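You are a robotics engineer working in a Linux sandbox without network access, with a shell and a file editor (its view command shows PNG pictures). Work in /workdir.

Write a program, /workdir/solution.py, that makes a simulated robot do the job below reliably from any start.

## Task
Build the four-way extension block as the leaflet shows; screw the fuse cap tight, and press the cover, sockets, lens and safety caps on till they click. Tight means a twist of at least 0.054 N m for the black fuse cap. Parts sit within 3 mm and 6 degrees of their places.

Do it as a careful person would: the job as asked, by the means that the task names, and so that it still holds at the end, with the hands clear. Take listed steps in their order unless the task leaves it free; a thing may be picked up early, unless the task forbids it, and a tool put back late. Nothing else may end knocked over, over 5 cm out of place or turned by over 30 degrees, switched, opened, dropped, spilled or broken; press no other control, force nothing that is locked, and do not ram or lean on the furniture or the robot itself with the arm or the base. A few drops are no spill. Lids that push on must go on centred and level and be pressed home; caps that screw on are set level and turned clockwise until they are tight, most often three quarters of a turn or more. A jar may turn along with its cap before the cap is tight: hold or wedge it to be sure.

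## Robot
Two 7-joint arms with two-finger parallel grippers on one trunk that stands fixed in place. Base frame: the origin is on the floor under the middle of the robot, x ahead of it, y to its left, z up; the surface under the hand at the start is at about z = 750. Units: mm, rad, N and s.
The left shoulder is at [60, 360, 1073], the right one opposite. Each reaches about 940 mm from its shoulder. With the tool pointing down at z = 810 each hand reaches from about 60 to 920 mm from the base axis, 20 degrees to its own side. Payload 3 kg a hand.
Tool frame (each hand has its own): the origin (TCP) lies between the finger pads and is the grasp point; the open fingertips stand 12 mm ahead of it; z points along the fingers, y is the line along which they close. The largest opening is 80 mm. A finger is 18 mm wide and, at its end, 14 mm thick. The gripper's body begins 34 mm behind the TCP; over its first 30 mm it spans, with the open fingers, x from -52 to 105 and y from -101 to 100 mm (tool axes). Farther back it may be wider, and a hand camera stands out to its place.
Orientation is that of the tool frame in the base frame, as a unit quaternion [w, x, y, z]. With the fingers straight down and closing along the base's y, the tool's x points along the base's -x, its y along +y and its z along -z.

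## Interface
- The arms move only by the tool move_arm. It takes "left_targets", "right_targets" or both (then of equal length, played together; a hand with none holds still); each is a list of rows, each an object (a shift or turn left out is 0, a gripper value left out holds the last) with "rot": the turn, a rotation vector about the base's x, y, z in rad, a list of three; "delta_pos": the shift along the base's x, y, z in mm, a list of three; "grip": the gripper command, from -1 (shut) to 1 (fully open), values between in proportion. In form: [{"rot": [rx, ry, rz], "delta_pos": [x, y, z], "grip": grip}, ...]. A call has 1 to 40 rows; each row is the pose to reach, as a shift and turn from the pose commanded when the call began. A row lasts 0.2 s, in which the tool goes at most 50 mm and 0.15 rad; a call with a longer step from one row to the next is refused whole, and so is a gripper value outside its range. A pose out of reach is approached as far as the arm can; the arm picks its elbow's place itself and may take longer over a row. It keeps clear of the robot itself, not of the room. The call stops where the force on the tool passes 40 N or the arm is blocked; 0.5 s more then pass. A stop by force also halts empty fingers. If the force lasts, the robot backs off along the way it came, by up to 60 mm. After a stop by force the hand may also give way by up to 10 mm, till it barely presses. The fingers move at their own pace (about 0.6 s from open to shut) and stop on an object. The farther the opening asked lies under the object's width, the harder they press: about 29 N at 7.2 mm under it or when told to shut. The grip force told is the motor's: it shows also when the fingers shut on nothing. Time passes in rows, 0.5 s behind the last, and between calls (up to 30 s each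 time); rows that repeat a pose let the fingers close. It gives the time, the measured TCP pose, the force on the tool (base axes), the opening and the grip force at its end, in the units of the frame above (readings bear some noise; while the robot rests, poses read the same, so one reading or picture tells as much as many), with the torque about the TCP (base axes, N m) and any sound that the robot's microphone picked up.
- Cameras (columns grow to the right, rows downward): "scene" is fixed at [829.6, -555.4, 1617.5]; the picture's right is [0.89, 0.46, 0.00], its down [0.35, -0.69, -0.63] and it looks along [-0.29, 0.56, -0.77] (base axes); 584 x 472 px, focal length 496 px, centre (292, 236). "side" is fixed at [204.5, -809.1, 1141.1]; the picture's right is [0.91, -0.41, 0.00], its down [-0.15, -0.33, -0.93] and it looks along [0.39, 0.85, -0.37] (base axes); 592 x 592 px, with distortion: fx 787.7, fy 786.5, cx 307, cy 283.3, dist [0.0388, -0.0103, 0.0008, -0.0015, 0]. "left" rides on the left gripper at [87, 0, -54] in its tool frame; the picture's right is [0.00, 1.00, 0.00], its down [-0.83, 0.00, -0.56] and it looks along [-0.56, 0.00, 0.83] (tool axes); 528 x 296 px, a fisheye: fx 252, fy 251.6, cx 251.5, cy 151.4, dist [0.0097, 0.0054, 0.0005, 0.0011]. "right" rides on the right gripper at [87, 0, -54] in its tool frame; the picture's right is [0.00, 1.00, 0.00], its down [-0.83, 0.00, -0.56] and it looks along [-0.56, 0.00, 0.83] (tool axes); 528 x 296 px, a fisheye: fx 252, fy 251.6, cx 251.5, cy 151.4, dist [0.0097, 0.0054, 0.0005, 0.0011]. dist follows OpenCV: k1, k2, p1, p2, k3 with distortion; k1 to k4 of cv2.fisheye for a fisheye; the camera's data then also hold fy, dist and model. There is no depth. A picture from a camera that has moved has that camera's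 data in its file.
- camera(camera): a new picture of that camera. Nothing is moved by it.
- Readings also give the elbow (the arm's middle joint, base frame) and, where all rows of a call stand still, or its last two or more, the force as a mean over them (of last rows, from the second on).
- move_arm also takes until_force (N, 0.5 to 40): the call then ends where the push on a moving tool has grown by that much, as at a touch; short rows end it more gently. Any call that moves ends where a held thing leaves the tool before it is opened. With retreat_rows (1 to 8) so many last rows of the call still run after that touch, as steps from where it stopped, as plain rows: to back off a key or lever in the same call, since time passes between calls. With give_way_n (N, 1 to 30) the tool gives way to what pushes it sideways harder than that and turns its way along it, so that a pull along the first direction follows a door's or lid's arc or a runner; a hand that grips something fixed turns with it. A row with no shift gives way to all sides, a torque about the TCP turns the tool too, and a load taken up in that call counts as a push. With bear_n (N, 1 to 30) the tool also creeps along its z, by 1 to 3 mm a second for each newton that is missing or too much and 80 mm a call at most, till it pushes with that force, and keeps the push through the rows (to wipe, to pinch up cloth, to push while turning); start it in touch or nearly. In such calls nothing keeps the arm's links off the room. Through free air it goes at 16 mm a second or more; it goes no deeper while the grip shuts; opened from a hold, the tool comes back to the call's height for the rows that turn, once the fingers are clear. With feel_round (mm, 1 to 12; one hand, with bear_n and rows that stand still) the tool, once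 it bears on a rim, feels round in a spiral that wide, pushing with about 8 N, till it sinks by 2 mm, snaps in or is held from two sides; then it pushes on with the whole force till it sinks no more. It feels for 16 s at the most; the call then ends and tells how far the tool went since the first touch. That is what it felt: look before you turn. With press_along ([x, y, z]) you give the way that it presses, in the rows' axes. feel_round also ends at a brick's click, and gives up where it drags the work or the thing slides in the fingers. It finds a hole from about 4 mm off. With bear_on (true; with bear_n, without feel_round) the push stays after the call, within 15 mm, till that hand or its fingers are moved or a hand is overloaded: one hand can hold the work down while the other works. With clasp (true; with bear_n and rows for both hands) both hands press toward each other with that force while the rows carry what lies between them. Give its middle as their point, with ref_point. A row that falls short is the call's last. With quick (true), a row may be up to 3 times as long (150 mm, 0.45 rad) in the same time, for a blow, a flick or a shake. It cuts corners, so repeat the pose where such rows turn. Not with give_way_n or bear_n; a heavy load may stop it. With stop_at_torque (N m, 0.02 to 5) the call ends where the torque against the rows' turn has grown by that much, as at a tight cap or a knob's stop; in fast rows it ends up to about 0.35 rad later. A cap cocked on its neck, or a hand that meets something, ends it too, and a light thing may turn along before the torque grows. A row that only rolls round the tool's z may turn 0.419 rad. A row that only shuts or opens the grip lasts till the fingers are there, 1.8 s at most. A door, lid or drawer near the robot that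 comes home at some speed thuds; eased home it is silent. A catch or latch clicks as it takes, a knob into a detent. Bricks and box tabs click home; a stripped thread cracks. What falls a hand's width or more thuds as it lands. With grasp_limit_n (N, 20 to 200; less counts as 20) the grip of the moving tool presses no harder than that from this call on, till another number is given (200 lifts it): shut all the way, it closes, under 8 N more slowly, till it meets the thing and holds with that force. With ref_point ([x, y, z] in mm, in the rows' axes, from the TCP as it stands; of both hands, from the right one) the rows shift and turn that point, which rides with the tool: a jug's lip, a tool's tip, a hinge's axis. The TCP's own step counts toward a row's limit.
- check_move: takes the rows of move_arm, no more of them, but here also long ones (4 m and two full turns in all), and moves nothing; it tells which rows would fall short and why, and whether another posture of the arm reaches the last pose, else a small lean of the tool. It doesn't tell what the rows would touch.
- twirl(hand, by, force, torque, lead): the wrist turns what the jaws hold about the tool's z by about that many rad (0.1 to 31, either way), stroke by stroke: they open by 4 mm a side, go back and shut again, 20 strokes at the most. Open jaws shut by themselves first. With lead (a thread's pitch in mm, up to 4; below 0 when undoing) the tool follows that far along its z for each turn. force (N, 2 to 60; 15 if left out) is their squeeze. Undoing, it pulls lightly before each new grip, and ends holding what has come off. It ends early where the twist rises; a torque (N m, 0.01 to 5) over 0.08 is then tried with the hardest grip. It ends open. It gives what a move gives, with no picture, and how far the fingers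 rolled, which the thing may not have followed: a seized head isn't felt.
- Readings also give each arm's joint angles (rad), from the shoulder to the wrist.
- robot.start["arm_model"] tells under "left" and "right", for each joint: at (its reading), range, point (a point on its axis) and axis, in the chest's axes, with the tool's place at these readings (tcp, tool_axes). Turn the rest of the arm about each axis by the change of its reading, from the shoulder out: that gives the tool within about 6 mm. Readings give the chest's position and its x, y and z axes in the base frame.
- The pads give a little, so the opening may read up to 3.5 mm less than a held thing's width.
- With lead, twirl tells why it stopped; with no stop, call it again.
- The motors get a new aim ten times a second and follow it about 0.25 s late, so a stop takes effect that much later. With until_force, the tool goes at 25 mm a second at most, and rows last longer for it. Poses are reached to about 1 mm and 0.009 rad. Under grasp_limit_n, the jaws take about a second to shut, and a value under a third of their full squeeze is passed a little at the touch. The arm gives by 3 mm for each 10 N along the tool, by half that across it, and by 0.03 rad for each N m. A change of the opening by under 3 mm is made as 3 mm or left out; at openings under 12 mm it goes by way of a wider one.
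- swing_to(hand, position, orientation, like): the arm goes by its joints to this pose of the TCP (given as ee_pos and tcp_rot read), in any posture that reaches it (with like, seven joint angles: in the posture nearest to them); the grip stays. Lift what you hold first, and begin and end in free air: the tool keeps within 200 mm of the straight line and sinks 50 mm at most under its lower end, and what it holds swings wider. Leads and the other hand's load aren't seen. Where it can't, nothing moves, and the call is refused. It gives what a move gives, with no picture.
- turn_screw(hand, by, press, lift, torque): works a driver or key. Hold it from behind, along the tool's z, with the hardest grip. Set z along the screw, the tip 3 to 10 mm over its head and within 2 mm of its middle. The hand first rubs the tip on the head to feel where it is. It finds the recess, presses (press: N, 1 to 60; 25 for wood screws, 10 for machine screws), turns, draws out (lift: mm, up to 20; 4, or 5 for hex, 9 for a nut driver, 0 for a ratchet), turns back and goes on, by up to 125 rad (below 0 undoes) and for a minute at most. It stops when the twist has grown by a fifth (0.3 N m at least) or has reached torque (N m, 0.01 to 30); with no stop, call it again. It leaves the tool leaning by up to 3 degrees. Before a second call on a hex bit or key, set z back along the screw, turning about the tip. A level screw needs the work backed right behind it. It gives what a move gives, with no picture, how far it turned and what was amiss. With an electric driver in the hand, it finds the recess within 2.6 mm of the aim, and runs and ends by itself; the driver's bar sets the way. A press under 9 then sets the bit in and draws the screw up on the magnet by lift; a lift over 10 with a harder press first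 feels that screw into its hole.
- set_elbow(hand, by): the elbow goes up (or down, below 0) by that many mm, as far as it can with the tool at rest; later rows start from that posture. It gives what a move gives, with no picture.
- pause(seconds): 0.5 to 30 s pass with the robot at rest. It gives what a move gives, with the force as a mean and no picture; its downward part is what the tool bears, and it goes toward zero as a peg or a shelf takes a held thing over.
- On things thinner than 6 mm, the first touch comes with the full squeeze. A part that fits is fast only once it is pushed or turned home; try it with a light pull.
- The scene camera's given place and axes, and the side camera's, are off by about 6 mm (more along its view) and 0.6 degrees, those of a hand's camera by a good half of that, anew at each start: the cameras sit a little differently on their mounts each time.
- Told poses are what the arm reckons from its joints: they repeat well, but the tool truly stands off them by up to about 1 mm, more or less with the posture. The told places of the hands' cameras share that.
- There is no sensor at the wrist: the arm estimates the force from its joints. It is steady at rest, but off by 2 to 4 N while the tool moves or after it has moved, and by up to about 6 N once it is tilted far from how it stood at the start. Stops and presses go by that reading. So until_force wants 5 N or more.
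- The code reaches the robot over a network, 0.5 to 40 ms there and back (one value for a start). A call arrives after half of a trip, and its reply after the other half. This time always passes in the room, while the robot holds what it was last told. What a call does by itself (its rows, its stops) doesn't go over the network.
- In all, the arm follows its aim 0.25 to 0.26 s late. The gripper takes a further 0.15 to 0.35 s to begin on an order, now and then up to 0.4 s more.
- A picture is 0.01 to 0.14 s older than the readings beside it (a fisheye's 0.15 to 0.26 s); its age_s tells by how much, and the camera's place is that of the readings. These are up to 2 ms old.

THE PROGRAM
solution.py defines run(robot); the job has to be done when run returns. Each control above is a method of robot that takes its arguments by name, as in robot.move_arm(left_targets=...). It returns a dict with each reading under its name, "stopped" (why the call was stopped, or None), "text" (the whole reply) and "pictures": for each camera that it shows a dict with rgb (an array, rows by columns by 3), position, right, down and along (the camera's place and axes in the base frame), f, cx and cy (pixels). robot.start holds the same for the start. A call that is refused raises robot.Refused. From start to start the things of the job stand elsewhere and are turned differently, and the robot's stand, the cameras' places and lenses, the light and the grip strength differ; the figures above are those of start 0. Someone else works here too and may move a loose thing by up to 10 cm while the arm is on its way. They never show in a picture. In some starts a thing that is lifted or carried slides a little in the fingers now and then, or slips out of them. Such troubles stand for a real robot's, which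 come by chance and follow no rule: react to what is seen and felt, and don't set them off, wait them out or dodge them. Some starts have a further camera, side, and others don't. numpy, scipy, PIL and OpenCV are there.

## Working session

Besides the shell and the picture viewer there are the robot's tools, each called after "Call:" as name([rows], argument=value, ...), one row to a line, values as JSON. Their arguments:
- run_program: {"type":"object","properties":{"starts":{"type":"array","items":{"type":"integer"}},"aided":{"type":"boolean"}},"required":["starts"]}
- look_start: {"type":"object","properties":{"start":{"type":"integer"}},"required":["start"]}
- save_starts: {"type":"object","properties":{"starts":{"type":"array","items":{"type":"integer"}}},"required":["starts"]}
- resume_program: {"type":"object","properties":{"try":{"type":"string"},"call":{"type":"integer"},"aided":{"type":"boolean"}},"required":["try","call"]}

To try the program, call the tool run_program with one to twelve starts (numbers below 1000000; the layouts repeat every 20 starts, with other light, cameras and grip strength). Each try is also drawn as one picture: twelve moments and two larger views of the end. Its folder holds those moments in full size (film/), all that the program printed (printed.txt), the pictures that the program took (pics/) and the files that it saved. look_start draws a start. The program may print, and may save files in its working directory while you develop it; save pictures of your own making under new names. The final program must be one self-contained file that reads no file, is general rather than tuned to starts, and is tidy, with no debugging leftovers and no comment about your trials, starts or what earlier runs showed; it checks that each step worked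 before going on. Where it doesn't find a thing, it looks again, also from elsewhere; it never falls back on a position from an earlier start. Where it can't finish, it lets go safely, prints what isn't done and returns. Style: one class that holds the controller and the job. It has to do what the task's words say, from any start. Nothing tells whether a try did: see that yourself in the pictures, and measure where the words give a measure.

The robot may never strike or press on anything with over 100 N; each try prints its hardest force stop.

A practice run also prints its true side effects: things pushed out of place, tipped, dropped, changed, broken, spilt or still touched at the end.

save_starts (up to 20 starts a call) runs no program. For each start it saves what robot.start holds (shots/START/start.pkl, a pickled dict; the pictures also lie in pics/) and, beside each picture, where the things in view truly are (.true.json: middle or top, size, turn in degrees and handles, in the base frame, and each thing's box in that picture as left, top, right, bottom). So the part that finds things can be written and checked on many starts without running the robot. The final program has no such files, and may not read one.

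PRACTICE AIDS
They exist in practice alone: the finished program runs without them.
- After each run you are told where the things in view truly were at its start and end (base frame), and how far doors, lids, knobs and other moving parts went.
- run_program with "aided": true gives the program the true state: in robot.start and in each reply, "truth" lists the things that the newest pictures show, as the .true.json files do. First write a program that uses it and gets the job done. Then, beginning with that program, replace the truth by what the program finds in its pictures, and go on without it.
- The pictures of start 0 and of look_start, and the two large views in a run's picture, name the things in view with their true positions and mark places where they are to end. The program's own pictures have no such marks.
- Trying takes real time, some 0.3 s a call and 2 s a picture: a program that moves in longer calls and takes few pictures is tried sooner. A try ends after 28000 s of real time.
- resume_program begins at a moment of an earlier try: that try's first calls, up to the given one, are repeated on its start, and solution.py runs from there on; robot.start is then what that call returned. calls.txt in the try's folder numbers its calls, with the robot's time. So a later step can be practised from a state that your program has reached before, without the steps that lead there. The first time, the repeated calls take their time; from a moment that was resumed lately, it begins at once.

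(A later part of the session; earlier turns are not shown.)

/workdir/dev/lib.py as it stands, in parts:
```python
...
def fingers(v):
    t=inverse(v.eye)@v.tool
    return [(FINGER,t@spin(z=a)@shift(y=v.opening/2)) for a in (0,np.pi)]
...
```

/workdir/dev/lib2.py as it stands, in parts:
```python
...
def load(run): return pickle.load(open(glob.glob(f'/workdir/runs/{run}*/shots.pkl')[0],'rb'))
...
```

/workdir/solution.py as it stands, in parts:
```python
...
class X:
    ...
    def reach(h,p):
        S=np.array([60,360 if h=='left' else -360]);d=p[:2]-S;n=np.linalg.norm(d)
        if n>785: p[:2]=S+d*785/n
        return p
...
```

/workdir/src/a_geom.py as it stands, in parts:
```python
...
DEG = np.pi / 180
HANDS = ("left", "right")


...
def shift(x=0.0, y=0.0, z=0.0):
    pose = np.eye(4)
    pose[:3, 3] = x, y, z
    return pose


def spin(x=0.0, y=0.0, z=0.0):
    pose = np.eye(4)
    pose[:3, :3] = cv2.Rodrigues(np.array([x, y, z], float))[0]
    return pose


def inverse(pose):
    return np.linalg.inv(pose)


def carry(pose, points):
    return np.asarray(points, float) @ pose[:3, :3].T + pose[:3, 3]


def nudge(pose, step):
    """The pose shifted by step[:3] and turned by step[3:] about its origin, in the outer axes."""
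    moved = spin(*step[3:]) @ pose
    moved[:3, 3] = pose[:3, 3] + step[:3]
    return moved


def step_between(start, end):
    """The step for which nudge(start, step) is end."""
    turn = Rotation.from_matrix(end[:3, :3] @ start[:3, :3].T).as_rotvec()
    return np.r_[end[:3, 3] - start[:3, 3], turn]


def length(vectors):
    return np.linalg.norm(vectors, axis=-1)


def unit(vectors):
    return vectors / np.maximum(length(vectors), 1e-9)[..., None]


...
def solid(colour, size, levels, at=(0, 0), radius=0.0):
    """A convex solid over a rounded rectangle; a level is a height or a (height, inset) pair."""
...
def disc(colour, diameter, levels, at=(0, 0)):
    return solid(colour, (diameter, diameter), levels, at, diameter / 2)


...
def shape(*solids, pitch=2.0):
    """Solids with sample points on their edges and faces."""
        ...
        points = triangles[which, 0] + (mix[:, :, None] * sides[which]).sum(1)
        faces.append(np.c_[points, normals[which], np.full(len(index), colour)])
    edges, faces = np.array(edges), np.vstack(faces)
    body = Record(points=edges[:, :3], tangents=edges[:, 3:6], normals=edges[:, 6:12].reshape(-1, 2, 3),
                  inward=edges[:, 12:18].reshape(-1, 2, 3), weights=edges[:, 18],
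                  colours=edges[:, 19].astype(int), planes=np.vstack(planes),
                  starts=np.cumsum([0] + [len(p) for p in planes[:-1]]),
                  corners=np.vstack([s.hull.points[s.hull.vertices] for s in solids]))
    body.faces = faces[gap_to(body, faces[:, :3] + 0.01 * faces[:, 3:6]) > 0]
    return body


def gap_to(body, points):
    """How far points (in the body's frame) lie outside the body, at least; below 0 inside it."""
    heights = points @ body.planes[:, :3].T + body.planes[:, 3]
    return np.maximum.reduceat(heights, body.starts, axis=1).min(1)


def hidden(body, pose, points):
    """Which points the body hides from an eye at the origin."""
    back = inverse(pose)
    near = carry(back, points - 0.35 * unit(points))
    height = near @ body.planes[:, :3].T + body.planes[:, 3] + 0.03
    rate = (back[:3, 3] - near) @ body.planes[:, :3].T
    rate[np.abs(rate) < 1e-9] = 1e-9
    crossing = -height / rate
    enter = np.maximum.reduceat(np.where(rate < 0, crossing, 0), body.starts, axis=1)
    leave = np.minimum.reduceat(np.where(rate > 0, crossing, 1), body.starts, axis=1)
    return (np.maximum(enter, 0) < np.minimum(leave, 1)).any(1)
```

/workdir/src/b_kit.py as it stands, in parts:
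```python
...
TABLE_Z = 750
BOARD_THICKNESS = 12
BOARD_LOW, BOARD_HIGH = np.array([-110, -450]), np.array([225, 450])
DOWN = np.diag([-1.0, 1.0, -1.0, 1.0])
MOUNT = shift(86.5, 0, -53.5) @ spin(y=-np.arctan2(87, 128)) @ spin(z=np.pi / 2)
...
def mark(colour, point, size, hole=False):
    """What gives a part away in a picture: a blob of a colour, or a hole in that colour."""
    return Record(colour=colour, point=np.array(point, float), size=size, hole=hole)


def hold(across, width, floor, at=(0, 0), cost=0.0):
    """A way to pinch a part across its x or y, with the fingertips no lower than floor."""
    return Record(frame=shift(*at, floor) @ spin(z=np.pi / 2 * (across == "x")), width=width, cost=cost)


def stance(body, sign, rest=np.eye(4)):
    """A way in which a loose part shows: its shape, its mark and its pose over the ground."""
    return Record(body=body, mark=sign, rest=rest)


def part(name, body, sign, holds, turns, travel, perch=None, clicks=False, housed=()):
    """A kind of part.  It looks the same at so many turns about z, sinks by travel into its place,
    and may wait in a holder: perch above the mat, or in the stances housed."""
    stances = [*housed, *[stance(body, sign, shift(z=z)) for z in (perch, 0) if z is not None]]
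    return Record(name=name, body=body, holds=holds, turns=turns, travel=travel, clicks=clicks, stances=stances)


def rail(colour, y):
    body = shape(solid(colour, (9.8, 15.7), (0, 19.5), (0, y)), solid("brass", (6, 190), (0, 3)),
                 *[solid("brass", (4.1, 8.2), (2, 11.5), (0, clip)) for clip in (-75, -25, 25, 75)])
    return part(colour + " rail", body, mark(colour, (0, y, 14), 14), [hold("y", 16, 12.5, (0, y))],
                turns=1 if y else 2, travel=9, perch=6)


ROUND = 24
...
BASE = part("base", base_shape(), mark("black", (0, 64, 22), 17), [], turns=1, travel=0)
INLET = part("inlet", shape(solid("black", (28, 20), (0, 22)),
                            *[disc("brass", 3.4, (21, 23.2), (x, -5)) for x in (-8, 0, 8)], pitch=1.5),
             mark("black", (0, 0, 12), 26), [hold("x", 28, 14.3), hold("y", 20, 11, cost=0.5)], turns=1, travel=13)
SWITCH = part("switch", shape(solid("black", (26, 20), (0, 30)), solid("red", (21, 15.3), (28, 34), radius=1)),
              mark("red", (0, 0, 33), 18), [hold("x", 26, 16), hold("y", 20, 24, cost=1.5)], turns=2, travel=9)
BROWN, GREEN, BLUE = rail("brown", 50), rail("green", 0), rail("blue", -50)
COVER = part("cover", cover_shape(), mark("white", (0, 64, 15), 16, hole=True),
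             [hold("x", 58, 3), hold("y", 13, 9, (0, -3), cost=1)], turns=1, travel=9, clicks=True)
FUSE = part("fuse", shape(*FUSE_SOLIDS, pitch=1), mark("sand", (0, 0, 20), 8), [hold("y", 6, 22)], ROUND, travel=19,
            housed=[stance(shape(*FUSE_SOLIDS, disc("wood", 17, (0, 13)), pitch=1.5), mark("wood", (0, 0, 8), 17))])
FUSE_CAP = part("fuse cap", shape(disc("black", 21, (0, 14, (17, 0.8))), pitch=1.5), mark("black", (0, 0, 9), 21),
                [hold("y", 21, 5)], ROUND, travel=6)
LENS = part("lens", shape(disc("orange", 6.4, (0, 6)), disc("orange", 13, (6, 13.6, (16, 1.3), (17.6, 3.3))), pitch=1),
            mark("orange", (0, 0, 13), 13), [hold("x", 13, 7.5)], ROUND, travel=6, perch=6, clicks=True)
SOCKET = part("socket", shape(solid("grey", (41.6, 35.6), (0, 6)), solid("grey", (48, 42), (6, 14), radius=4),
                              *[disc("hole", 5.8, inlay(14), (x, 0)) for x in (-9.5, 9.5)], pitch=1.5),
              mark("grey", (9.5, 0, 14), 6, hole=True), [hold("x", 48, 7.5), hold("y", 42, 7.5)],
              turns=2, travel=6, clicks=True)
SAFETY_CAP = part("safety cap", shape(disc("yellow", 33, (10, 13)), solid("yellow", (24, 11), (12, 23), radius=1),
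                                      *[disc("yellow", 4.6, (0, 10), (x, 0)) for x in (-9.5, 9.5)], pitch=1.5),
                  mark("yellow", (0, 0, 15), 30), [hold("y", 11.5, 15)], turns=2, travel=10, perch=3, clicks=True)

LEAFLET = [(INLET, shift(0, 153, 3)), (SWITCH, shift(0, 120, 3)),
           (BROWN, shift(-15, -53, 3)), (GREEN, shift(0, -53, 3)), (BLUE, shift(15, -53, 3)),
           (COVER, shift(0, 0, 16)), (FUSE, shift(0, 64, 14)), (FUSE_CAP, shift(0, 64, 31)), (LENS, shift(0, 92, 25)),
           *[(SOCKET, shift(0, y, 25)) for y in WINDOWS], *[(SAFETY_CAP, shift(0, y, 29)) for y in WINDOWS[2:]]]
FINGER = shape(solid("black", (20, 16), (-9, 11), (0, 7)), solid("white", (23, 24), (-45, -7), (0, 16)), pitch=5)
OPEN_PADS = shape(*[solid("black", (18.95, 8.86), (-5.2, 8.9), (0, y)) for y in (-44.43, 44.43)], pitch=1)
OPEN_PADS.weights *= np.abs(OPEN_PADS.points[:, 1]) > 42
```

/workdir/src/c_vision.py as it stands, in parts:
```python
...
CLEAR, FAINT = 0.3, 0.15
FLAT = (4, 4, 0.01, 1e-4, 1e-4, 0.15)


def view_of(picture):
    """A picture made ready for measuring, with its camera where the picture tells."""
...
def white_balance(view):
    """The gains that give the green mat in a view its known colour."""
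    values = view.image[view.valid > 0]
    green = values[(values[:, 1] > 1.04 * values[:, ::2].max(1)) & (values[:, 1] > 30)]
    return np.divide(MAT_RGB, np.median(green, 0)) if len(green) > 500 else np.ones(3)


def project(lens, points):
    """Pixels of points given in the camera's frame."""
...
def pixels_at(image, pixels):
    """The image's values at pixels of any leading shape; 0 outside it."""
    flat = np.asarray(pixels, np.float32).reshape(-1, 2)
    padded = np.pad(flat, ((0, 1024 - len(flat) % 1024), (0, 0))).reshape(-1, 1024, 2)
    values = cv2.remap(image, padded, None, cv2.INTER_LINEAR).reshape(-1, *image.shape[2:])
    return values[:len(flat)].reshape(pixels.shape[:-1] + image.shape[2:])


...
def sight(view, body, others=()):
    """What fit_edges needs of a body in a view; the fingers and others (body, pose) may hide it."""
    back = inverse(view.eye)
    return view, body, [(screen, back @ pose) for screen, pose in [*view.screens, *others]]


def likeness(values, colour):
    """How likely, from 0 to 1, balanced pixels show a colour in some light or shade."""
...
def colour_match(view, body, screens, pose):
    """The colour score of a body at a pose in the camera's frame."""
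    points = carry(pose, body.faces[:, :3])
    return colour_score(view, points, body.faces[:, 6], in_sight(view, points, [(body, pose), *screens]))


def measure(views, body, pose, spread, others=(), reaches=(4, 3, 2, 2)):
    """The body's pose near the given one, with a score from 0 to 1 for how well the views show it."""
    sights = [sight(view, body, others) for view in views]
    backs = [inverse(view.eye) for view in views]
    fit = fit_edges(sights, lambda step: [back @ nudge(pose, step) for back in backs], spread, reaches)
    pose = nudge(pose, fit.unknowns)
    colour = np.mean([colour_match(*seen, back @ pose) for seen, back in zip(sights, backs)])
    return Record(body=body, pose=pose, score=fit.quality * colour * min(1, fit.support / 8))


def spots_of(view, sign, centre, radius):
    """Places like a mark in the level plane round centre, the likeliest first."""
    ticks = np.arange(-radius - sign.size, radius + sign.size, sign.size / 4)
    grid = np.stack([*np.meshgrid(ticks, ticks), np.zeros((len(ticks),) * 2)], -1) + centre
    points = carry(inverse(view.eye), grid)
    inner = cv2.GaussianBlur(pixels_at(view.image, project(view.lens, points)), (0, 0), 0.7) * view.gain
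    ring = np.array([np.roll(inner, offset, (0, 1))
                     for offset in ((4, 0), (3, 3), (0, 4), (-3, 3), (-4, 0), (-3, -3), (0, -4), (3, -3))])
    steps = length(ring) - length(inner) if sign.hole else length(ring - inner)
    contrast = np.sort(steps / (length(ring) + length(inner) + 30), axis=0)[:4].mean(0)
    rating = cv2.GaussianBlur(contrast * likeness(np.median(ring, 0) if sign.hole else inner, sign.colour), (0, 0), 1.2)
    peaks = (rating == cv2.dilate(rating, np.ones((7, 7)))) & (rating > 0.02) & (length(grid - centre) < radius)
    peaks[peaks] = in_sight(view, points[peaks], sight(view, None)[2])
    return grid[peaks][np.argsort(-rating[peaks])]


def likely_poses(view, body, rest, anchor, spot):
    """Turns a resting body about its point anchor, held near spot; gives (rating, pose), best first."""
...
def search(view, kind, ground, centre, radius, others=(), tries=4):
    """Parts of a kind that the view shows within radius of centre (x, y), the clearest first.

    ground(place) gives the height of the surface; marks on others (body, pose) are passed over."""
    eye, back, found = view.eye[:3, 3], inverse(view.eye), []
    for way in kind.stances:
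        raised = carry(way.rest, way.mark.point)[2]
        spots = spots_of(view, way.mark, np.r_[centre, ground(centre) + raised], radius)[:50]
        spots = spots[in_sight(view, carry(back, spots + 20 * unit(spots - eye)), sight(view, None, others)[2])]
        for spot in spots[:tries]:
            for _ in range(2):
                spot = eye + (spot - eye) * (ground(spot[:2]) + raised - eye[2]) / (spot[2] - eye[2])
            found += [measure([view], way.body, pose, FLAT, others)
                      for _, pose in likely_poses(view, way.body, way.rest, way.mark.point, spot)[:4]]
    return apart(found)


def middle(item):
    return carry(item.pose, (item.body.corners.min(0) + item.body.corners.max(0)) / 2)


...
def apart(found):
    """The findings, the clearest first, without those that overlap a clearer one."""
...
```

```bash
cd /workdir && python3 - <<'E'
s=open('src/a_geom.py').read()
s=s.replace('''def length(vectors)''','''def raised(pose, by):
    return shift(z=by) @ pose


def straight(start, end, stride=40.0):
    """Poses from start (left out) to end, in steps that a row can make."""
    step = step_between(start, end)
    count = int(max(length(step[:3]) / stride, length(step[3:]) / 0.14)) + 1
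    return [nudge(start, step * (n + 1) / count) for n in range(count)]


def wrapped(angle, around=0.0):
    return (angle - around + np.pi) % (2 * np.pi) - np.pi + around


def length(vectors)''')
s=s.replace('''    body.faces = faces[gap''','''    body.low, body.high = body.corners.min(0), body.corners.max(0)
    body.faces = faces[gap''')
s=s.replace('''def hidden(body''','''def collide(first, second):
    """Whether two bodies, each given as (body, pose), cut into each other."""
    for (body, pose), (other, other_pose) in ((first, second), (second, first)):
        points = carry(inverse(pose) @ other_pose, other.points)
        points = points[((points > body.low) & (points < body.high)).all(1)]
        if len(points) and gap_to(body, points).min() < 0:
            return True
    return False


def hidden(body''')
s=s.replace('HANDS = ("left", "right")\n','')
open('src/a_geom.py','w').write(s)

s=open('src/b_kit.py').read()
a=s.index('def hold(');b=s.index('def stance(')
s=s[:a]+'''def grips(across, width, floor, at=(0, 0), cost=0.0, sideways=()):
    """Ways to pinch a part across its x or y with the fingertips no lower than floor: the tool's
    pose in the part's frame at several tilts and, to free the part only, shifted sideways."""
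    return [Record(frame=shift(*at, floor) @ spin(z=(across == "x") * np.pi / 2 + flip)
                   @ shift(side, 0, 12 * np.cos(tilt) + 9.5 * abs(np.sin(tilt))) @ spin(y=tilt) @ DOWN,
                   width=width, central=side == 0, cost=cost + abs(side) / 10 + (tilt / 0.35) ** 2 * (1 + (tilt < 0)))
            for flip in (0, np.pi) for side in (0, *sideways) for tilt in np.arange(-21, 43, 7) * DEG]


'''+s[b:]
s=s.replace('sign, holds, turns','sign, pinches, turns').replace('''body=body, holds=holds, turns=turns, travel=travel, clicks=clicks, stances=stances)''','''body=body, turns=turns, travel=travel, clicks=clicks, stances=stances,
                  grips=sorted(pinches, key=lambda grip: grip.cost))''')
import re
s=s.replace('[hold("y", 16, 12.5, (0, y))]','grips("y", 16, 12.5, (0, y))')
s=s.replace('[hold("x", 28, 14.3), hold("y", 20, 11, cost=0.5)]','grips("x", 28, 14.3) + grips("y", 20, 11, cost=0.5)')
s=s.replace('[hold("x", 26, 16), hold("y", 20, 24, cost=1.5)]','grips("x", 26, 16) + grips("y", 20, 24, cost=1.5)')
s=s.replace('[hold("x", 58, 3), hold("y", 13, 9, (0, -3), cost=1)]','grips("x", 58, 3) + grips("y", 13, 9, (0, -3), cost=1)')
s=s.replace('[hold("y", 6, 22)]','grips("y", 6, 22)').replace('[hold("y", 21, 5)]','grips("y", 21, 5)').replace('[hold("x", 13, 7.5)]','grips("x", 13, 7.5)').replace('[hold("y", 11.5, 15)]','grips("y", 11.5, 15)')
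s=s.replace(' [hold("x", 48, 7.5), hold("y", 42, 7.5)],','\n              grips("x", 48, 7.5, sideways=(-13, -7, 7, 13)) + grips("y", 42, 7.5, sideways=(-16, -8, 8, 16)),')
s=s.rstrip()+'''
PALM = shape(solid("white", (72, 210), (-110, -29)), solid("black", (30, 50), (-100, -44), (-42, 0)),
             solid("black", (56, 42), (-105, -41), (97, 0)), disc("white", 110, (-260, -105)), pitch=5)
BOARD = shape(solid("mat", (335, 900), (-BOARD_THICKNESS, 0), (57.5, 0)), solid("wood", (82, 354), (0, 6)), pitch=6)
# Out of bounds for the hand: the table, and the room beside and behind the board.
SURROUNDINGS = shape(solid("white", (1200, 1400), (-100, -BOARD_THICKNESS)),
                     solid("white", (500, 800), (-BOARD_THICKNESS, (250, 150)), (495, 0)),
                     *[solid("white", (1200, 200), (-BOARD_THICKNESS, 500), (0, y)) for y in (-660, 660)], pitch=40)


def hand_bodies(tool, width):
    """The room that the hand needs to close on a width, or to let go of it, as (body, pose)."""
    return [(PALM, tool), *[(FINGER_ROOM, tool @ spin(z=turn) @ shift(y=width / 2)) for turn in (0, np.pi)]]


'''
s=s.replace('OPEN_PADS = shape','FINGER_ROOM = shape(solid("black", (20, 18), (-9, 12), (0, 9.5)), solid("white", (24, 30), (-45, -9), (0, 17)))\nOPEN_PADS = shape',1)
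s=s.replace('BOARD_LOW, BOARD_HIGH = np.array([-110, -450]), np.array([225, 450])\n','')
open('src/b_kit.py','w').write(s)

s=open('src/c_vision.py').read()
a=s.index('def measure(');b=s.index('def spots_of')
s=s[:a]+'''def measure(views, body, pose, spread, others=(), frame=None, reaches=(4, 3, 2, 2)):
    """The body's pose near the given one, with a score from 0 to 1 for how well the views show it.

    spread is the expected error along and about the axes of frame (else of the body's middle)."""
    frame = shift(*carry(pose, (body.low + body.high) / 2)) if frame is None else frame
    sights = [sight(view, body, others) for view in views]
    backs = [inverse(view.eye) for view in views]
    within = inverse(frame) @ pose

    def place(step):
        return frame @ nudge(np.eye(4), step) @ within

    fit = fit_edges(sights, lambda step: [back @ place(step) for back in backs], spread, reaches)
    pose = place(fit.unknowns)
    colour = np.mean([colour_match(*seen, back @ pose) for seen, back in zip(sights, backs)])
    return Record(body=body, pose=pose, score=fit.quality * colour * min(1, fit.support / 8))


def clearest(found):
    return max(found, key=lambda item: item.score)


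'''+s[b:]
s=s.replace('''            for _ in range(2):
                spot = eye + (spot - eye) * (ground(spot[:2]) + raised - eye[2]) / (spot[2] - eye[2])
            found += [measure([view], way.body, pose, FLAT, others)
                      for _, pose in likely_poses(view, way.body, way.rest, way.mark.point, spot)[:4]]
''','''            for level in {ground(spot[:2] + aside) for aside in itertools.product((-18, 18), repeat=2)}:
                place = eye + (spot - eye) * (level + height - eye[2]) / (spot[2] - eye[2])
                fits = [measure([view], way.body, pose, FLAT, others)
                        for _, pose in likely_poses(view, way.body, way.rest, way.mark.point, place)[:4]]
                found += [item for item in fits if ground(middle(item)[:2]) == level]
''').replace("raised = carry(way","height = carry(way").replace("ground(centre) + raised","ground(centre) + height")
s=s.replace("(item.body.corners.min(0) + item.body.corners.max(0)) / 2","(item.body.low + item.body.high) / 2")
s=s.replace("FLAT = (4, 4, 0.01, 1e-4, 1e-4, 0.15)","FLAT = (4, 4, 0.01, 1e-4, 1e-4, 0.15)\nFREE = (5, 5, 5, 0.15, 0.15, 0.15)")
open('src/c_vision.py','w').write(s)
E
cat > src/d_job.py <<'E'
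# ----------------------------------------------------------------------------------- arms

LONGEST_STRETCH = 710
ROLL_MIDDLE, ROLL_RANGE = -0.785, 2.6


def wrist_of(arm, tool):
    """For a tool pose: the wrist's distance from the shoulder and the angle of the last joint."""
    flange = carry(inverse(tool), arm.shoulder) + (0, 0, 207)
    roll = wrapped(arm.side * np.arctan2(flange[1], flange[0]), ROLL_MIDDLE)
    return np.hypot(length(flange[:2]) - 88, flange[2]), roll


def effort(arm, tool):
    """How awkward a tool pose, and the way down to it, is for the arm; infinite out of reach."""
    stretch, roll = wrist_of(arm, tool)
    if max(stretch, wrist_of(arm, raised(tool, 60))[0]) > LONGEST_STRETCH or abs(roll - ROLL_MIDDLE) > ROLL_RANGE:
        return np.inf
    return 0.04 * roll ** 2 + stretch / 2000 + max(stretch - 685, 0) / 50


def within_reach(arm, tool):
    """The tool pose, drawn toward the shoulder as far as it takes to reach it."""
    for _ in range(200):
        if wrist_of(arm, tool)[0] > LONGEST_STRETCH + 3:
            tool = shift(*3 * unit(arm.shoulder[:2] - tool[:2, 3])) @ tool
    return tool


def posture_of(arm, tool):
    """A tool pose as x, y, z, lean about x and y, and yaw; the yaw is one that the wrist can make."""
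    axis = np.cross((0, 0, -1), tool[:3, 2])
    lean = unit(axis) * np.arctan2(length(axis), -tool[2, 2])
    level = spin(*-lean) @ tool @ DOWN
    outward = np.arctan2(*(tool[:2, 3] - arm.shoulder[:2])[::-1])
    yaw = wrapped(np.arctan2(level[1, 0], level[0, 0]), outward + arm.side * ROLL_MIDDLE)
    return np.r_[tool[:3, 3], lean[:2], yaw]


def tool_at(posture):
    return shift(*posture[:3]) @ spin(*posture[3:5]) @ spin(z=posture[5]) @ DOWN


# ------------------------------------------------------------------------------------ job

TOUCH_N, PRESS_N = 7, 30
CAP_TORQUE = 0.07


class Job:
    """Drives both arms and keeps track of the block, the loose parts and the fitted ones."""

    def __init__(self, robot):
        self.robot = robot
        self.arms = [Record(name=name, side=side, mount=MOUNT, gain=None, block=None, held=None,
                            shoulder=np.add(robot.start["chest position"], robot.start["arm_model"][name]["point"][0]))
                     for name, side in (("left", 1), ("right", -1))]
        self.block = shift(z=TABLE_Z + BOARD_THICKNESS)
        self.loose, self.fitted, self.decoys, self.survey_views = [], [], [], []
        self.clicks = 0
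        self.note(robot.start)
        for arm in self.arms:
            arm.aim = arm.pose

    def run(self):
        try:
            self.find_block()
            self.take_stock()
            for kind, goal in LEAFLET[len(self.fitted):]:
                self.fit(kind, goal)
            print("The extension block is built.")
        except (RuntimeError, self.robot.Refused) as trouble:
            print(f"Stopped: {trouble}. Not fitted: {', '.join(kind.name for kind, _ in LEAFLET[len(self.fitted):])}.")
        for arm in self.arms:
            self.park(arm)

    # ---- moving

    def note(self, reply):
        """Takes the readings of a reply."""
        for arm in self.arms:
            arm.pose = shift(*reply[arm.name + "_ee_pos"])
            arm.pose[:3, :3] = Rotation.from_quat(np.roll(reply[arm.name + "_tcp_rot"], -1)).as_matrix()
            arm.opening = reply[arm.name + "_opening"]
        self.clicks += any(line.startswith("heard") and ("snap" in line or "click" in line)
                           for line in reply["text"].splitlines())

    def move(self, arm, poses, opening=None, touching=False, **options):
        """Plays tool poses as rows and tells whether they ran to their end.

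        arm.aim is where the last command puts the tool in free air; readings there correct it."""
        steps = [step_between(arm.aim, pose) for pose in poses]
        grip = {} if opening is None else {"grip": min(opening, 80) / 40 - 1}
        rows = [{"delta_pos": step[:3].tolist(), "rot": step[3:].tolist(), **grip} for step in steps]
        reply = self.robot.move_arm(**{arm.name + "_targets": rows}, **options)
        self.note(reply)
        finished = not reply["stopped"] and "out of reach" not in reply["text"]
        error = step_between(poses[-1], arm.pose)
        share = 1 if not finished else 0 if touching else 1 if length(error[:3]) > 2 else 0.3
        arm.aim = nudge(poses[-1], share * error)
        return finished

    def clear_above(self, arm, tool):
        """The tool pose, raised till the hand and what it holds pass over everything."""
        bodies = hand_bodies(tool, arm.opening) + ([(arm.held.body, tool @ arm.held.pose)] if arm.held else [])
        lowest = min(carry(pose, body.corners)[:, 2].min() for body, pose in bodies)
        highest = max(carry(pose, body.corners)[:, 2].max() for body, pose in self.things())
        return raised(tool, max(highest + 12 - lowest, 0))

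    def travel(self, arm, target, opening=None):
        """Goes up, across and down to a tool pose, and tells whether it got there."""
        start, end = posture_of(arm, arm.aim), posture_of(arm, target)
        count = int(max(length(end[:3] - start[:3]) / 38, length(end[3:] - start[3:]) / 0.13)) + 2
        across = [within_reach(arm, self.clear_above(arm, tool_at(posture)))
                  for posture in np.linspace(start, end, count)]
        corners = [arm.aim, across[0], *across, across[-1], target]
        path = [pose for leg in zip(corners, corners[1:]) for pose in straight(*leg)]
        return all(self.move(arm, path[n:n + 20], opening) for n in range(0, len(path), 20))

    def lower(self, arm, target, force, stride=2.0):
        """Sinks to a tool pose, or till the push grows by force; gives the height left over it."""
        self.move(arm, straight(arm.aim, target, stride)[:40], touching=True, until_force=force)
        return arm.pose[2, 3] - target[2, 3]

    def set_opening(self, arm, opening):
        self.move(arm, [arm.aim], opening, touching=True)

    def rise(self, arm, by):
        self.move(arm, straight(arm.aim, raised(arm.aim, by), 15))

    def park(self, arm):
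        """Takes a hand out of the other one's way."""
        rest = shift(*arm.shoulder + (300, 10 * arm.side, -50)) @ DOWN
        if length(step_between(arm.pose, rest)[:3]) > 10:
            self.travel(arm, rest)

    def call_up(self, arm):
        self.park(self.arms[arm is self.arms[0]])

    # ---- seeing

    def things(self, block=None, without=None):
        """The block and the loose parts, as (body, pose)."""
        block = self.block if block is None else block
        return [(BASE.body, block), *[(kind.body, block @ goal) for kind, goal in self.fitted],
                *[(item.body, item.pose) for item in self.loose if item is not without]]

    def ground(self, place):
        """The height of the mat or the table at a place."""
        under = carry(inverse(self.block), [[*place, self.block[2, 3] - BOARD_THICKNESS / 2]])
        return self.block[2, 3] - BOARD_THICKNESS * (gap_to(BOARD, under)[0] > 0)

    def look(self, arm):
        """A new view from a hand at rest."""
        view = view_of(self.robot.camera(camera=arm.name)["pictures"][arm.name])
        view.tool = view.eye @ inverse(MOUNT)
        view.tool[:3, 3] = arm.pose[:3, 3]
        view.eye = view.tool @ arm.mount
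        view.gain = white_balance(view) if arm.gain is None else arm.gain
        view.screens = [(FINGER, view.tool @ spin(z=turn) @ shift(y=arm.opening / 2)) for turn in (0, np.pi)]
        return view

    def look_from(self, arm, tool, opening=80):
        self.call_up(arm)
        self.travel(arm, within_reach(arm, self.clear_above(arm, tool)), opening)
        return self.look(arm)

    def find_pads(self, arm, view):
        """Roughly places a hand's camera by where it shows the open finger pads."""
        guesses = [view.tool @ MOUNT @ shift(*offset) @ inverse(MOUNT)
                   for offset in itertools.product((-4, 0, 4), (-4, 0, 4), (-10, 0, 10))]
        bare = Record(**{**vars(view), "eye": view.tool @ MOUNT, "screens": []})
        pads = clearest(measure([bare], OPEN_PADS, guess, (6, 6, 6, 1e-4, 1e-4, 1e-4), reaches=(7, 5, 3, 2))
                        for guess in guesses)
        arm.mount = inverse(pads.pose) @ bare.eye
        view.eye = view.tool @ arm.mount

    def find_block(self):
        """Looks over the table for the base, then measures it with each hand."""
        for x, y in ((560, 130), (560, -60), (640, 280), (400, 200), (400, -200), (620, -280)):
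            arm = self.arms[y < 0]
            view = self.look_from(arm, shift(x, y, TABLE_Z + 220) @ DOWN)
            self.find_pads(arm, view)
            found = search(view, BASE, lambda place: TABLE_Z + BOARD_THICKNESS, np.array([x + 60, y]), 300, tries=6)
            if found and found[0].score > CLEAR and all(self.calibrate(arm, found[0].pose) for arm in self.arms):
                self.block = nudge(self.arms[0].block, step_between(*[arm.block for arm in self.arms]) / 2)
                return
        raise RuntimeError("the base was not found")

    def calibrate(self, arm, block):
        """Finds how the camera sits on a hand, and where that hand has the base, from views all round."""
        views, arm.block = [], block
        for y, z, yaw in ((60, 210, 0), (105, 130, 0), (105, 80, 60), (105, 80, -90), (105, 110, -165)):
            tool = shift(*carry(arm.block, (0, 0, z)) + (0, arm.side * y, 0)) @ spin(z=arm.side * yaw * DEG) @ DOWN
            views.append(self.look_from(arm, tool))
            if len(views) == 1:
                self.find_pads(arm, views[0])
            sights = [sight(view, BASE.body) for view in views] + [(view, OPEN_PADS, []) for view in views]

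            def mount_and_block(step):
                return nudge(np.eye(4), step[:6]) @ arm.mount, nudge(arm.block, step[6:])

            def place(step):
                mount, base = mount_and_block(step)
                return [inverse(view.tool @ mount) @ base for view in views] + [inverse(mount)] * len(views)

            spread = (1, 1, 1, 0.006, 0.006, 0.006, 8, 8, 2, 1e-4, 1e-4, 0.03)
            fit = fit_edges(sights, place, spread, (7, 5, 4, 3, 2, 2))
            arm.mount, arm.block = mount_and_block(fit.unknowns)
        arm.gain = views[0].gain
        return fit.quality > 0.4

    def survey(self):
        """Views of the whole work place, one by one."""
        for arm in self.arms[::-1]:
            for x, y in ((50, 130), (50, 350), (-140, 350), (-140, 130)):
                yield self.look_from(arm, shift(*self.block[:3, 3] + (x, arm.side * y, 150)) @ DOWN)

    def spot(self, kind, views):
        """Adds the parts of a kind that are still missing, as far as the views show them."""
        found = [item for view in views
                 for item in search(view, kind, self.ground, carry(view.tool, (-35, 0, 0))[:2], 210, self.things(),
                                    tries=8 if kind is SOCKET else 2)]
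        for item in found:
            item.kind = kind
            item.score *= 0.7 ** sum(length(middle(item) - place) < 15 for place in self.decoys)
        missing = sum(other is kind for other, _ in LEAFLET[len(self.fitted):]) - len(self.stock(kind))
        self.loose += apart(found)[:missing]

    def stock(self, kind):
        return [item for item in self.loose if item.kind is kind]

    def forget(self, item):
        self.loose = [other for other in self.loose if other is not item]

    def take_stock(self):
        """Finds the loose parts, beginning with those that are hardest to mistake."""
        self.survey_views, self.loose = list(self.survey()), []
        for kind in (COVER, SWITCH, GREEN, BLUE, BROWN, SAFETY_CAP, SOCKET, LENS, INLET, FUSE_CAP, FUSE):
            if any(kind is other for other, _ in LEAFLET[len(self.fitted):]):
                self.spot(kind, self.survey_views)

    def track_block(self, arm, view):
        """Measures the block anew, by its outermost parts that sit fast."""
        members = [(BASE, np.eye(4)), *self.fitted]
        fast = [n for n, (kind, _) in enumerate(members) if kind is COVER or kind is SOCKET] or [0]
        things = self.things(arm.block) + ([(arm.held.body, view.tool @ arm.held.pose)] if arm.held else [])
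        sights = [sight(view, things[n][0], things[:n] + things[n + 1:]) for n in fast]
        start = nudge(arm.block, step_between(arm.block, self.block) * (0, 0, 0.5, 1, 1, 0))
        fit = fit_edges(sights, lambda step: [inverse(view.eye) @ nudge(start, step) @ members[n][1] for n in fast],
                        (1, 1, 0.5, 0.003, 0.003, 0.006))
        if fit.quality > CLEAR:
            arm.block = nudge(start, fit.unknowns)

    def track_held(self, arm, view):
        """Measures how the part sits in the fingers, and tells whether it is still there."""
        held = arm.held
        if arm.opening < held.width - 3.6:
            return False
        pose = view.tool @ held.pose
        seen = measure([view], held.body, pose, (1.2, 0.4, 0.3, 0.01, 0.02, 0.01), frame=view.tool)
        slid = clearest(measure([view], held.body, view.tool @ shift(x, 0, z) @ spin(y=turn) @ held.pose,
                                (2, 0.4, 2, 0.01, 0.1, 0.01), frame=view.tool)
                        for x in (-3, 0, 3) for z in (0, 4) for turn in (-0.12, 0, 0.12))
        if slid.score > 1.25 * seen.score + 0.03:
            seen = slid
        held.pose = inverse(view.tool) @ seen.pose
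        return True

    # ---- planning

    def approach(self, arm, kind, grip, pose, obstacles):
        """The easiest of a part's like poses at which the hand has room for a grip: (effort, pose)."""
        poses = [pose @ spin(z=2 * np.pi * n / kind.turns) for n in range(kind.turns)]
        for cost, n in sorted((effort(arm, like @ grip.frame), n) for n, like in enumerate(poses)):
            if cost < np.inf and not any(collide(*pair) for pair in itertools.product(
                    obstacles, hand_bodies(poses[n] @ grip.frame, grip.width))):
                return cost, poses[n]
        return np.inf, None

    def transfer(self, item, start, end, final):
        """The cheapest way to take a part from one pose to another in one grip."""
        obstacles = [(BOARD, self.block), (SURROUNDINGS, self.block), *self.things(without=item)]
        best = Record(cost=np.inf)
        for grip, arm in itertools.product(item.kind.grips, self.arms):
            upright = grip.frame[2, 2] < -0.999
            if grip.cost >= best.cost or final and not (grip.central and (upright or item.kind is not FUSE_CAP)):
                continue
            taking, source = self.approach(arm, item.kind, grip, start, obstacles)
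            if grip.cost + taking < best.cost:
                leaving, target = self.approach(arm, item.kind, grip, end, obstacles)
                if grip.cost + taking + leaving < best.cost:
                    best = Record(cost=grip.cost + taking + leaving, arm=arm, item=item, grip=grip, source=source,
                                  target=inverse(self.block) @ target, final=final)
        return best

    def free_places(self, item):
        """Poses on bare mat where a part can be set down, the handiest for both arms first."""
        around = item.kind.body.points[::5] * (1, 1, 0)
        around = np.vstack([around * 0.5, around, around + 20 * unit(around)])
        places = [self.block @ shift(x, y) for x in (-76, 0, 76, 120, 180) for y in range(-400, 401, 40)]
        for pose in sorted(places, key=lambda pose: max(length(pose[:3, 3] - arm.shoulder) for arm in self.arms)):
            bare = np.zeros(len(around), bool)
            for view in self.survey_views:
                points = carry(inverse(view.eye) @ pose, around)
                bare |= likeness(pixels_at(view.image, project(view.lens, points)) * view.gain, "mat") > 0.3
            if bare[:2 * len(bare) // 3].mean() > 0.98 and not any(
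                    collide((item.kind.body, pose), thing) for thing in self.things(without=item)):
                yield pose

    def plan(self, item, goal):
        """The next transfer for a part: to its goal, or to a place where it can be gripped anew."""
        goal = self.block @ goal
        best = self.transfer(item, item.pose, goal, True)
        detour = 12 if item.kind is LENS or item.kind is FUSE or item.kind is SAFETY_CAP else 2
        for place in itertools.islice(self.free_places(item), 4 if best.cost > detour + 1 else 0):
            first = self.transfer(item, item.pose, place, False)
            first.cost += detour + self.transfer(item, place, goal, True).cost
            best = min(best, first, key=lambda way: way.cost)
        return best

    # ---- taking

    def settle(self, views, item):
        """A loose part's pose from two views: level on what bears it, unless it clearly leans."""
        others = self.things(without=item)
        starts = [raised(item.pose, z) for z in (-4, 0, 4)]
        eye = views[0].eye[:3, 3]
        ray = (middle(item) - eye) / (middle(item) - eye)[2]
        free = clearest(measure(views, item.body, shift(*z * ray) @ item.pose, FREE, others, reaches=(6, 4, 3, 2, 2))
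                        for z in (-6, 0, 6))
        levels = [self.ground(middle(free)[:2]) + way.rest[2, 3] for way in item.kind.stances]
        level = min(levels, key=lambda z: abs(z - free.pose[2, 3]))
        pose = shift(*middle(free)[:2], level) @ spin(z=np.arctan2(free.pose[1, 0], free.pose[0, 0]))
        flat = measure(views, item.body, pose, (4, 4, 0.7, 1e-4, 1e-4, 0.15), others)
        return flat if flat.score > 0.85 * free.score else free

    def take(self, way, goal):
        """Looks closely at a part and picks it up; gives the transfer begun, or None."""
        arm, item, kind = way.arm, way.item, way.item.kind
        others = self.things(without=item)
        aside = min((way.source @ way.grip.frame @ shift(0, y, -65) for y in (-35, 35)),
                    key=lambda tool: length(tool[:3, 3] - self.block[:3, 3]))
        first = self.look_from(arm, aside)
        found = [seen for seen in search(first, kind, self.ground, middle(item)[:2], 30 + length(kind.stances[0].mark.point[:2]), others) if seen.score > 0.25]
        if not found:
            self.decoys.append(middle(item))
            self.forget(item)
            self.spot(kind, [self.look_from(arm, shift(*middle(item) + (-30, 0, 150)) @ DOWN)])
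            return None
        item.body, item.pose = found[0].body, found[0].pose
        way = self.plan(item, goal)
        if way.cost == np.inf or way.arm is not arm:
            return None
        item.pose = way.source
        second = self.look_from(arm, raised(item.pose @ way.grip.frame, 25), way.grip.width + 14)
        item.pose = self.settle([first, second], item).pose
        seen = measure([second], item.body, item.pose, (2, 2, 0.01, 1e-4, 1e-4, 0.05), others)
        if seen.score < 0.22:
            return None
        if kind.turns == ROUND:
            seen.pose = seen.pose @ spin(z=step_between(np.eye(4), inverse(seen.pose) @ way.source)[5])
        item.pose = seen.pose
        again = self.plan(item, goal)
        if again.cost == np.inf or again.arm is not arm:
            return None
        return again if self.pinch(again) else None

    def pinch(self, way):
        """Closes the fingers on a measured part and lifts it."""
        arm, grip = way.arm, way.grip
        tool = way.source @ grip.frame
        if not self.travel(arm, raised(tool, 22), grip.width + 9) or self.lower(arm, tool, TOUCH_N, 4) > 2.5:
            self.rise(arm, 30)
            return False
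        self.set_opening(arm, 0)
        if abs(arm.opening - grip.width + 0.7) > 2.5:
            self.set_opening(arm, max(arm.opening, grip.width) + 8)
            self.rise(arm, 30)
            return False
        offset = step_between(np.eye(4), inverse(arm.pose) @ tool) * (1, 0, 1, 0, 1, 0)
        arm.held = Record(body=way.item.kind.body, pose=nudge(np.eye(4), offset) @ inverse(grip.frame), width=grip.width)
        self.forget(way.item)
        self.rise(arm, 25)
        return True

    # ---- fitting

    def line_up(self, arm, target, height):
        """Brings the held part over a pose on the block; gives the tool pose that seats it, or None."""
        for lift in (height + 25, height):
            self.travel(arm, raised(arm.block @ target @ inverse(arm.held.pose), lift))
            view = self.look(arm)
            if not self.track_held(arm, view):
                return None
            self.track_block(arm, view)
        return arm.block @ target @ inverse(arm.held.pose)

    def circle(self, arm, radius):
        """Rubs the held part round under a light push, so that it finds its opening."""
        centre = shift(z=arm.pose[2, 3] - arm.aim[2, 3] - 1.8) @ arm.aim
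        ring = [shift(radius * np.sin(angle), radius * np.cos(angle)) @ centre for angle in np.arange(13) * np.pi / 6]
        self.move(arm, [centre, *ring, centre], touching=True)

    def insert(self, arm, kind, seat):
        """Lowers the held part into its place, feeling round where it catches; tells whether it is in."""
        clicks = self.clicks
        self.move(arm, straight(arm.aim, raised(seat, kind.travel + 3)))
        for radius in (0, 1.0, 1.7, 2.6):
            if radius:
                self.circle(arm, radius)
            left = self.lower(arm, raised(seat, -4), TOUCH_N) - 4
            if self.clicks > clicks or left < (3.5 if kind.clicks or kind is FUSE_CAP else 1.5):
                if "rail" in kind.name:
                    self.circle(arm, 1.5)
                    self.lower(arm, raised(seat, -4), TOUCH_N)
                return True
        return False

    def press(self, arm):
        self.lower(arm, raised(arm.aim, -18), PRESS_N, 1.0)

    def release(self, arm):
        """Takes the load off the fingers, opens them and rises."""
        relaxed = shift(*arm.pose[:3, 3] - arm.aim[:3, 3]) @ arm.aim
        self.move(arm, [relaxed], touching=True)
        self.set_opening(arm, max(arm.opening + 8, 13))
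        arm.held = None
        self.rise(arm, 35)

    def screw_tight(self, arm):
        """Turns the held cap till the twist says that it is tight."""
        for _ in range(3):
            reply = self.robot.twirl(hand=arm.name, by=12, force=15, torque=CAP_TORQUE, lead=1.5)
            self.note(reply)
            arm.aim = arm.pose
            if "torque" in (reply["stopped"] or ""):
                return True
        return False

    def prod(self, arm, point):
        """Presses on a point of the block with the shut fingers."""
        ways = [shift(*carry(arm.block, point)) @ spin(z=yaw) @ grip.frame
                for grip in PRODS for yaw in np.arange(4) * np.pi / 4]
        tool = min(ways, key=lambda tool: effort(arm, tool) + 30 * (1 + tool[2, 2]))
        self.travel(arm, raised(tool, 12), 0)
        self.lower(arm, raised(tool, -4), TOUCH_N)
        self.press(arm)
        self.rise(arm, 35)

    def in_place(self, arm, kind, goal):
        """Looks whether a part sits at its goal."""
        view = self.look(arm)
        self.fitted.append((kind, goal))
        self.track_block(arm, view)
        self.fitted.pop()
        seen = measure([view], kind.body, arm.block @ goal, (2, 2, 1, 0.03, 0.03, 0.05), self.things(arm.block))
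        error = step_between(arm.block @ goal, seen.pose)
        return seen.score > FAINT and length(error[:3]) < 2.8

    def fit(self, kind, goal):
        """Does one step of the leaflet."""
        for _ in range(8):
            if not self.stock(kind):
                self.take_stock()
            ways = [self.plan(item, goal) for item in self.stock(kind)]
            way = min(ways, key=lambda way: way.cost, default=None)
            if way is None or way.cost == np.inf:
                raise RuntimeError(f"no {kind.name} could be found or reached")
            way = self.take(way, goal)
            if way is None:
                continue
            arm, clicks = way.arm, self.clicks
            for _ in range(3):
                seat = self.line_up(arm, way.target, kind.travel + 5)
                if seat is None or self.insert(arm, kind, seat):
                    break
            if seat is None:
                arm.held = None
                self.spot(kind, [self.look_from(arm, shift(*arm.pose[:2, 3] - (30, 0), self.block[2, 3] + 150) @ DOWN)])
                continue
            if not way.final:
                self.loose.append(Record(kind=kind, body=kind.body, pose=arm.pose @ arm.held.pose))
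                self.release(arm)
                continue
            if kind.clicks:
                self.press(arm)
            if kind is FUSE_CAP:
                self.screw_tight(arm)
            self.release(arm)
            if kind.clicks and self.clicks == clicks:
                for y in (-53, 78, -153) if kind is COVER else (0,):
                    if self.clicks == clicks:
                        self.prod(arm, carry(goal, (0, y, kind.body.high[2])))
            if not self.in_place(arm, kind, way.target) or kind.clicks and self.clicks == clicks:
                print("doubt", kind.name)
            self.fitted.append((kind, goal))
            return
        raise RuntimeError(f"the {kind.name} could not be fitted")


PRODS = grips("y", 0, 0)


def run(robot):
    Job(robot).run()
E
cat > dev/tail.py <<'E'

# ======== dev only
import pickle,time,traceback,os,sys
np.set_printoptions(precision=1,suppress=True,linewidth=220)
LOG=None;VIEWS=[];CALLS=[0];TRUTH={};JOB=[None]
KEYS={'inlet':'inlet','switch':'switch','brown rail':'brown','green rail':'green c','blue rail':'blue c','cover':'block cover','fuse':'cartridge','fuse cap':'fuse cap','lens':'lens','socket':'socket','safety cap':'safety','base':'block base'}
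ALLK=[BASE,INLET,SWITCH,BROWN,GREEN,BLUE,COVER,FUSE,FUSE_CAP,LENS,SOCKET,SAFETY_CAP]
def log(*a):
    if LOG: print(f'[{CALLS[0]}]',*a,file=LOG,flush=True)
def fs(s): return '('+' '.join(f'{v:.1f}' for v in s[:3])+'|'+' '.join(f'{v/DEG:.1f}' for v in s[3:])+')'
def fp(p): return fs(step_between(np.eye(4),p))
def fv(v): return '('+' '.join(f'{x:.1f}' for x in v)+')'
def kind_by_body(b): return [k for k in ALLK if k.body is b or any(w.body is b for w in k.stances)][0]
def tr(body,pose):
    k=kind_by_body(body);m=carry(pose,(k.body.low+k.body.high)/2)
    L=[t for t in TRUTH.get('now',[]) if KEYS[k.name] in t['name'] and 'centre' in t]
    if not L: return ''
    t=min(L,key=lambda t:length(m-t['centre']));p=360/k.turns
    return f"T-err{fv(m-t['centre'])} yaw {(np.arctan2(pose[1,0],pose[0,0])/DEG-t['yaw']-90+p/2)%p-p/2:.0f} Ttilt {t['tilt']}"
class Spy:
    def __init__(s,r): s.r=r;s.start=r.start;s.Refused=r.Refused
    def __getattr__(s,n):
        f=getattr(s.r,n)
        def g(**kw):
            o=f(**kw);CALLS[0]+=1
            who=[x.name for x in traceback.extract_stack()[:-1] if hasattr(Job,x.name) and x.name not in('move','run','fit')]
            if n=='camera':
                if o.get('truth'): TRUTH['now']=o['truth']
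                return o
            h=kw.get('hand') or ('left' if 'left_targets' in kw else 'right')
            extra=[t[:110] for t in o['text'].split('\n') if not t.startswith(('left_','right_','chest','time_s','left joints','right joints','stopped','stops so far'))]
            st=o['stopped'] and ('touch' if 'as much as was asked' in o['stopped'] else o['stopped'][:150])
            log('  ' if who[-1:] not in(['travel'],['rise']) or st or extra else '    ~','/'.join(who[-2:]),h[0],f"t{o['time_s']:.0f}",fv(o[h+'_ee_pos']),'F',fv(o[h+'_force']),'op',o[h+'_opening'],st or '',extra or '')
            return o
        return g
def wrap(name,before=None,after=None):
    if not hasattr(Job,name): return
    f=getattr(Job,name)
    def g(self,*a,**k):
        c=before(self,*a,**k) if before else None
        r=f(self,*a,**k)
        if after: after(self,r,c,*a,**k)
        return r
    setattr(Job,name,g)
SHARED=[x for k in ALLK for x in [k,k.body]+[w.body for w in k.stances]+list(k.stances)]+[FINGER]
class Pk(pickle.Pickler):
    def persistent_id(s,o):
        if isinstance(o,Record):
            for k in ALLK:
                if o is k: return ('k',k.name)
                if o is k.body: return ('b',k.name)
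                for i,w in enumerate(k.stances):
                    if o is w.body: return ('sb',k.name,i)
                    if o is w: return ('s',k.name,i)
            if o is FINGER: return ('f',)
            if hasattr(o,'lens'): return ('v',{k:v for k,v in vars(o).items() if k not in('image','valid')})
class Up(pickle.Unpickler):
    def persistent_load(s,p):
        if p[0]=='f': return FINGER
        if p[0]=='v':
            v=view_of(p[1]['lens']);vars(v).update(p[1]);return v
        k=[k for k in ALLK if k.name==p[1]][0]
        return k if p[0]=='k' else k.body if p[0]=='b' else k.stances[p[2]] if p[0]=='s' else k.stances[p[2]].body
def dump(o,f):
    with open(f,'wb') as h: Pk(h).dump(o)
def undump(f): return Up(open(f,'rb')).load()
import io
def blob(o):
    b=io.BytesIO();Pk(b).dump(o);return b.getvalue()
def unblob(b): return Up(io.BytesIO(b)).load()
REC={'views':{},'states':{}}
def state(j,views=True): return {k:v for k,v in vars(j).items() if k!='robot' and (views or k!='survey_views')}
def a_look(j,v,c,arm):
    v.n=CALLS[0];v.hand=arm.name;v.truth=TRUTH.get('now');v.who='/'.join(x.name for x in traceback.extract_stack() if hasattr(Job,x.name) and x.name not in('run','look','look_from'))
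    REC['views'][v.n]=blob((v,state(j,False)))
LAST=[]
_measure=measure
def measure(*a,**k):
    r=_measure(*a,**k);LAST.append(r);del LAST[:-60];return r
_fit=fit_edges;LF=[None]
def fit_edges(*a,**k):
    LF[0]=_fit(*a,**k);return LF[0]
def b_fit(j,kind,goal,*a):
    log('=====',kind.name,len(j.fitted),f'cpu {time.process_time():.0f}');REC['states'][CALLS[0]]=blob(state(j,False))
def install():
    wrap('look',None,a_look)
    wrap('fit',b_fit)
    wrap('calibrate',None,lambda j,r,c,arm,b:log('calib',arm.name,r,f'q{LF[0].quality:.2f}',fs(step_between(MOUNT,arm.mount)),fp(arm.block),tr(BASE.body,arm.block)))
    def a_stock(j,r,c,*a): REC['survey']=blob(j.survey_views)
    wrap('take_stock',None,a_stock)
    wrap('spot',lambda j,*a,**k:len(j.loose),lambda j,r,c,kind,*a,**k:[log('spot',kind.name,f'{i.score:.2f}',fp(i.pose)) for i in j.loose[c:]] or log('spot',kind.name,'NONE'))
    wrap('track_block',lambda j,arm,*a:arm.block,lambda j,r,c,arm,*a:log(' block',f'q{LF[0].quality:.2f}',fp(arm.block)))
    wrap('track_held',lambda j,arm,*a:(LAST.clear(),arm.held.pose)[1],lambda j,r,c,arm,v,*a:log(' held',r,' '.join(f'{x:.2f}' for x in ([LAST[0].score,max(i.score for i in LAST)] if LAST else [])),*([fp(arm.held.pose@inverse(c)),tr(arm.held.body,v.tool@arm.held.pose)] if arm.held else [])))
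    wrap('settle',lambda *a:LAST.clear(),lambda j,r,c,*a:log(' settle',' '.join(f'{i.score:.2f}' for i in LAST),fp(r.pose)))
    wrap('pinch',lambda j,w:log(' pinch',w.arm.name,'final' if w.final else 'RELAY',f'cost {w.cost:.1f} w{w.grip.width} s{LAST[-1].score:.2f}',fs(posture_of(w.arm,w.source@w.grip.frame)),'->',fs(posture_of(w.arm,j.block@w.target@w.grip.frame)),tr(w.item.body,w.source)),lambda j,r,c,w:r or log(' PINCH FAILED'))
    wrap('take',None,lambda j,r,c,*a:r or log(' TAKE FAILED',f'{LAST[-1].score:.2f}' if LAST else ''))
    wrap('insert',lambda j,arm,k,seat,*a:log(' seat',fv(seat[:3,3])),lambda j,r,c,*a:r or log(' INSERT FAILED'))
    wrap('in_place',None,lambda j,r,c,arm,k,g,*a:log(' in_place',r,f'{LAST[-1].score:.2f}',fs(step_between(arm.block@g,LAST[-1].pose)),tr(k.body,j.block@g)))
def run(robot):
    global LOG
    LOG=open('log.txt','w');install();j=Job(Spy(robot))
    try:
        if RESUME:
            R=pickle.load(open(RESUME[0],'rb'));vars(j).update(unblob(R['states'][RESUME[1]]));j.survey_views=unblob(R['survey']);REC['survey']=R['survey'];CALLS[0]=RESUME[1]
            j.find_block=lambda:None;ts=j.take_stock
            def once(*a): del j.take_stock,j.find_block
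            j.take_stock=once
        if STOP: del LEAFLET[STOP:]
        if EXPERIMENT: EXPERIMENT(j)
        else: j.run()
    except Exception: log(traceback.format_exc());print(traceback.format_exc()[-600:])
    log('END',f'cpu {time.process_time():.0f}');pickle.dump(REC,open('rec.pkl','wb'))
RESUME=None;STOP=None;EXPERIMENT=None
E
cat > dev/build.sh <<'E'
#!/bin/bash
# usage: build.sh [extra python lines]
cd /workdir; cat src/[a-d]_*.py dev/tail.py > solution.py; for l in "$@"; do echo "$l" >> solution.py; done; python3 -c "import solution"
E
chmod +x dev/build.sh; time dev/build.sh
```

```text
real	0m1.195s
user	0m1.486s
sys	0m0.042s
```

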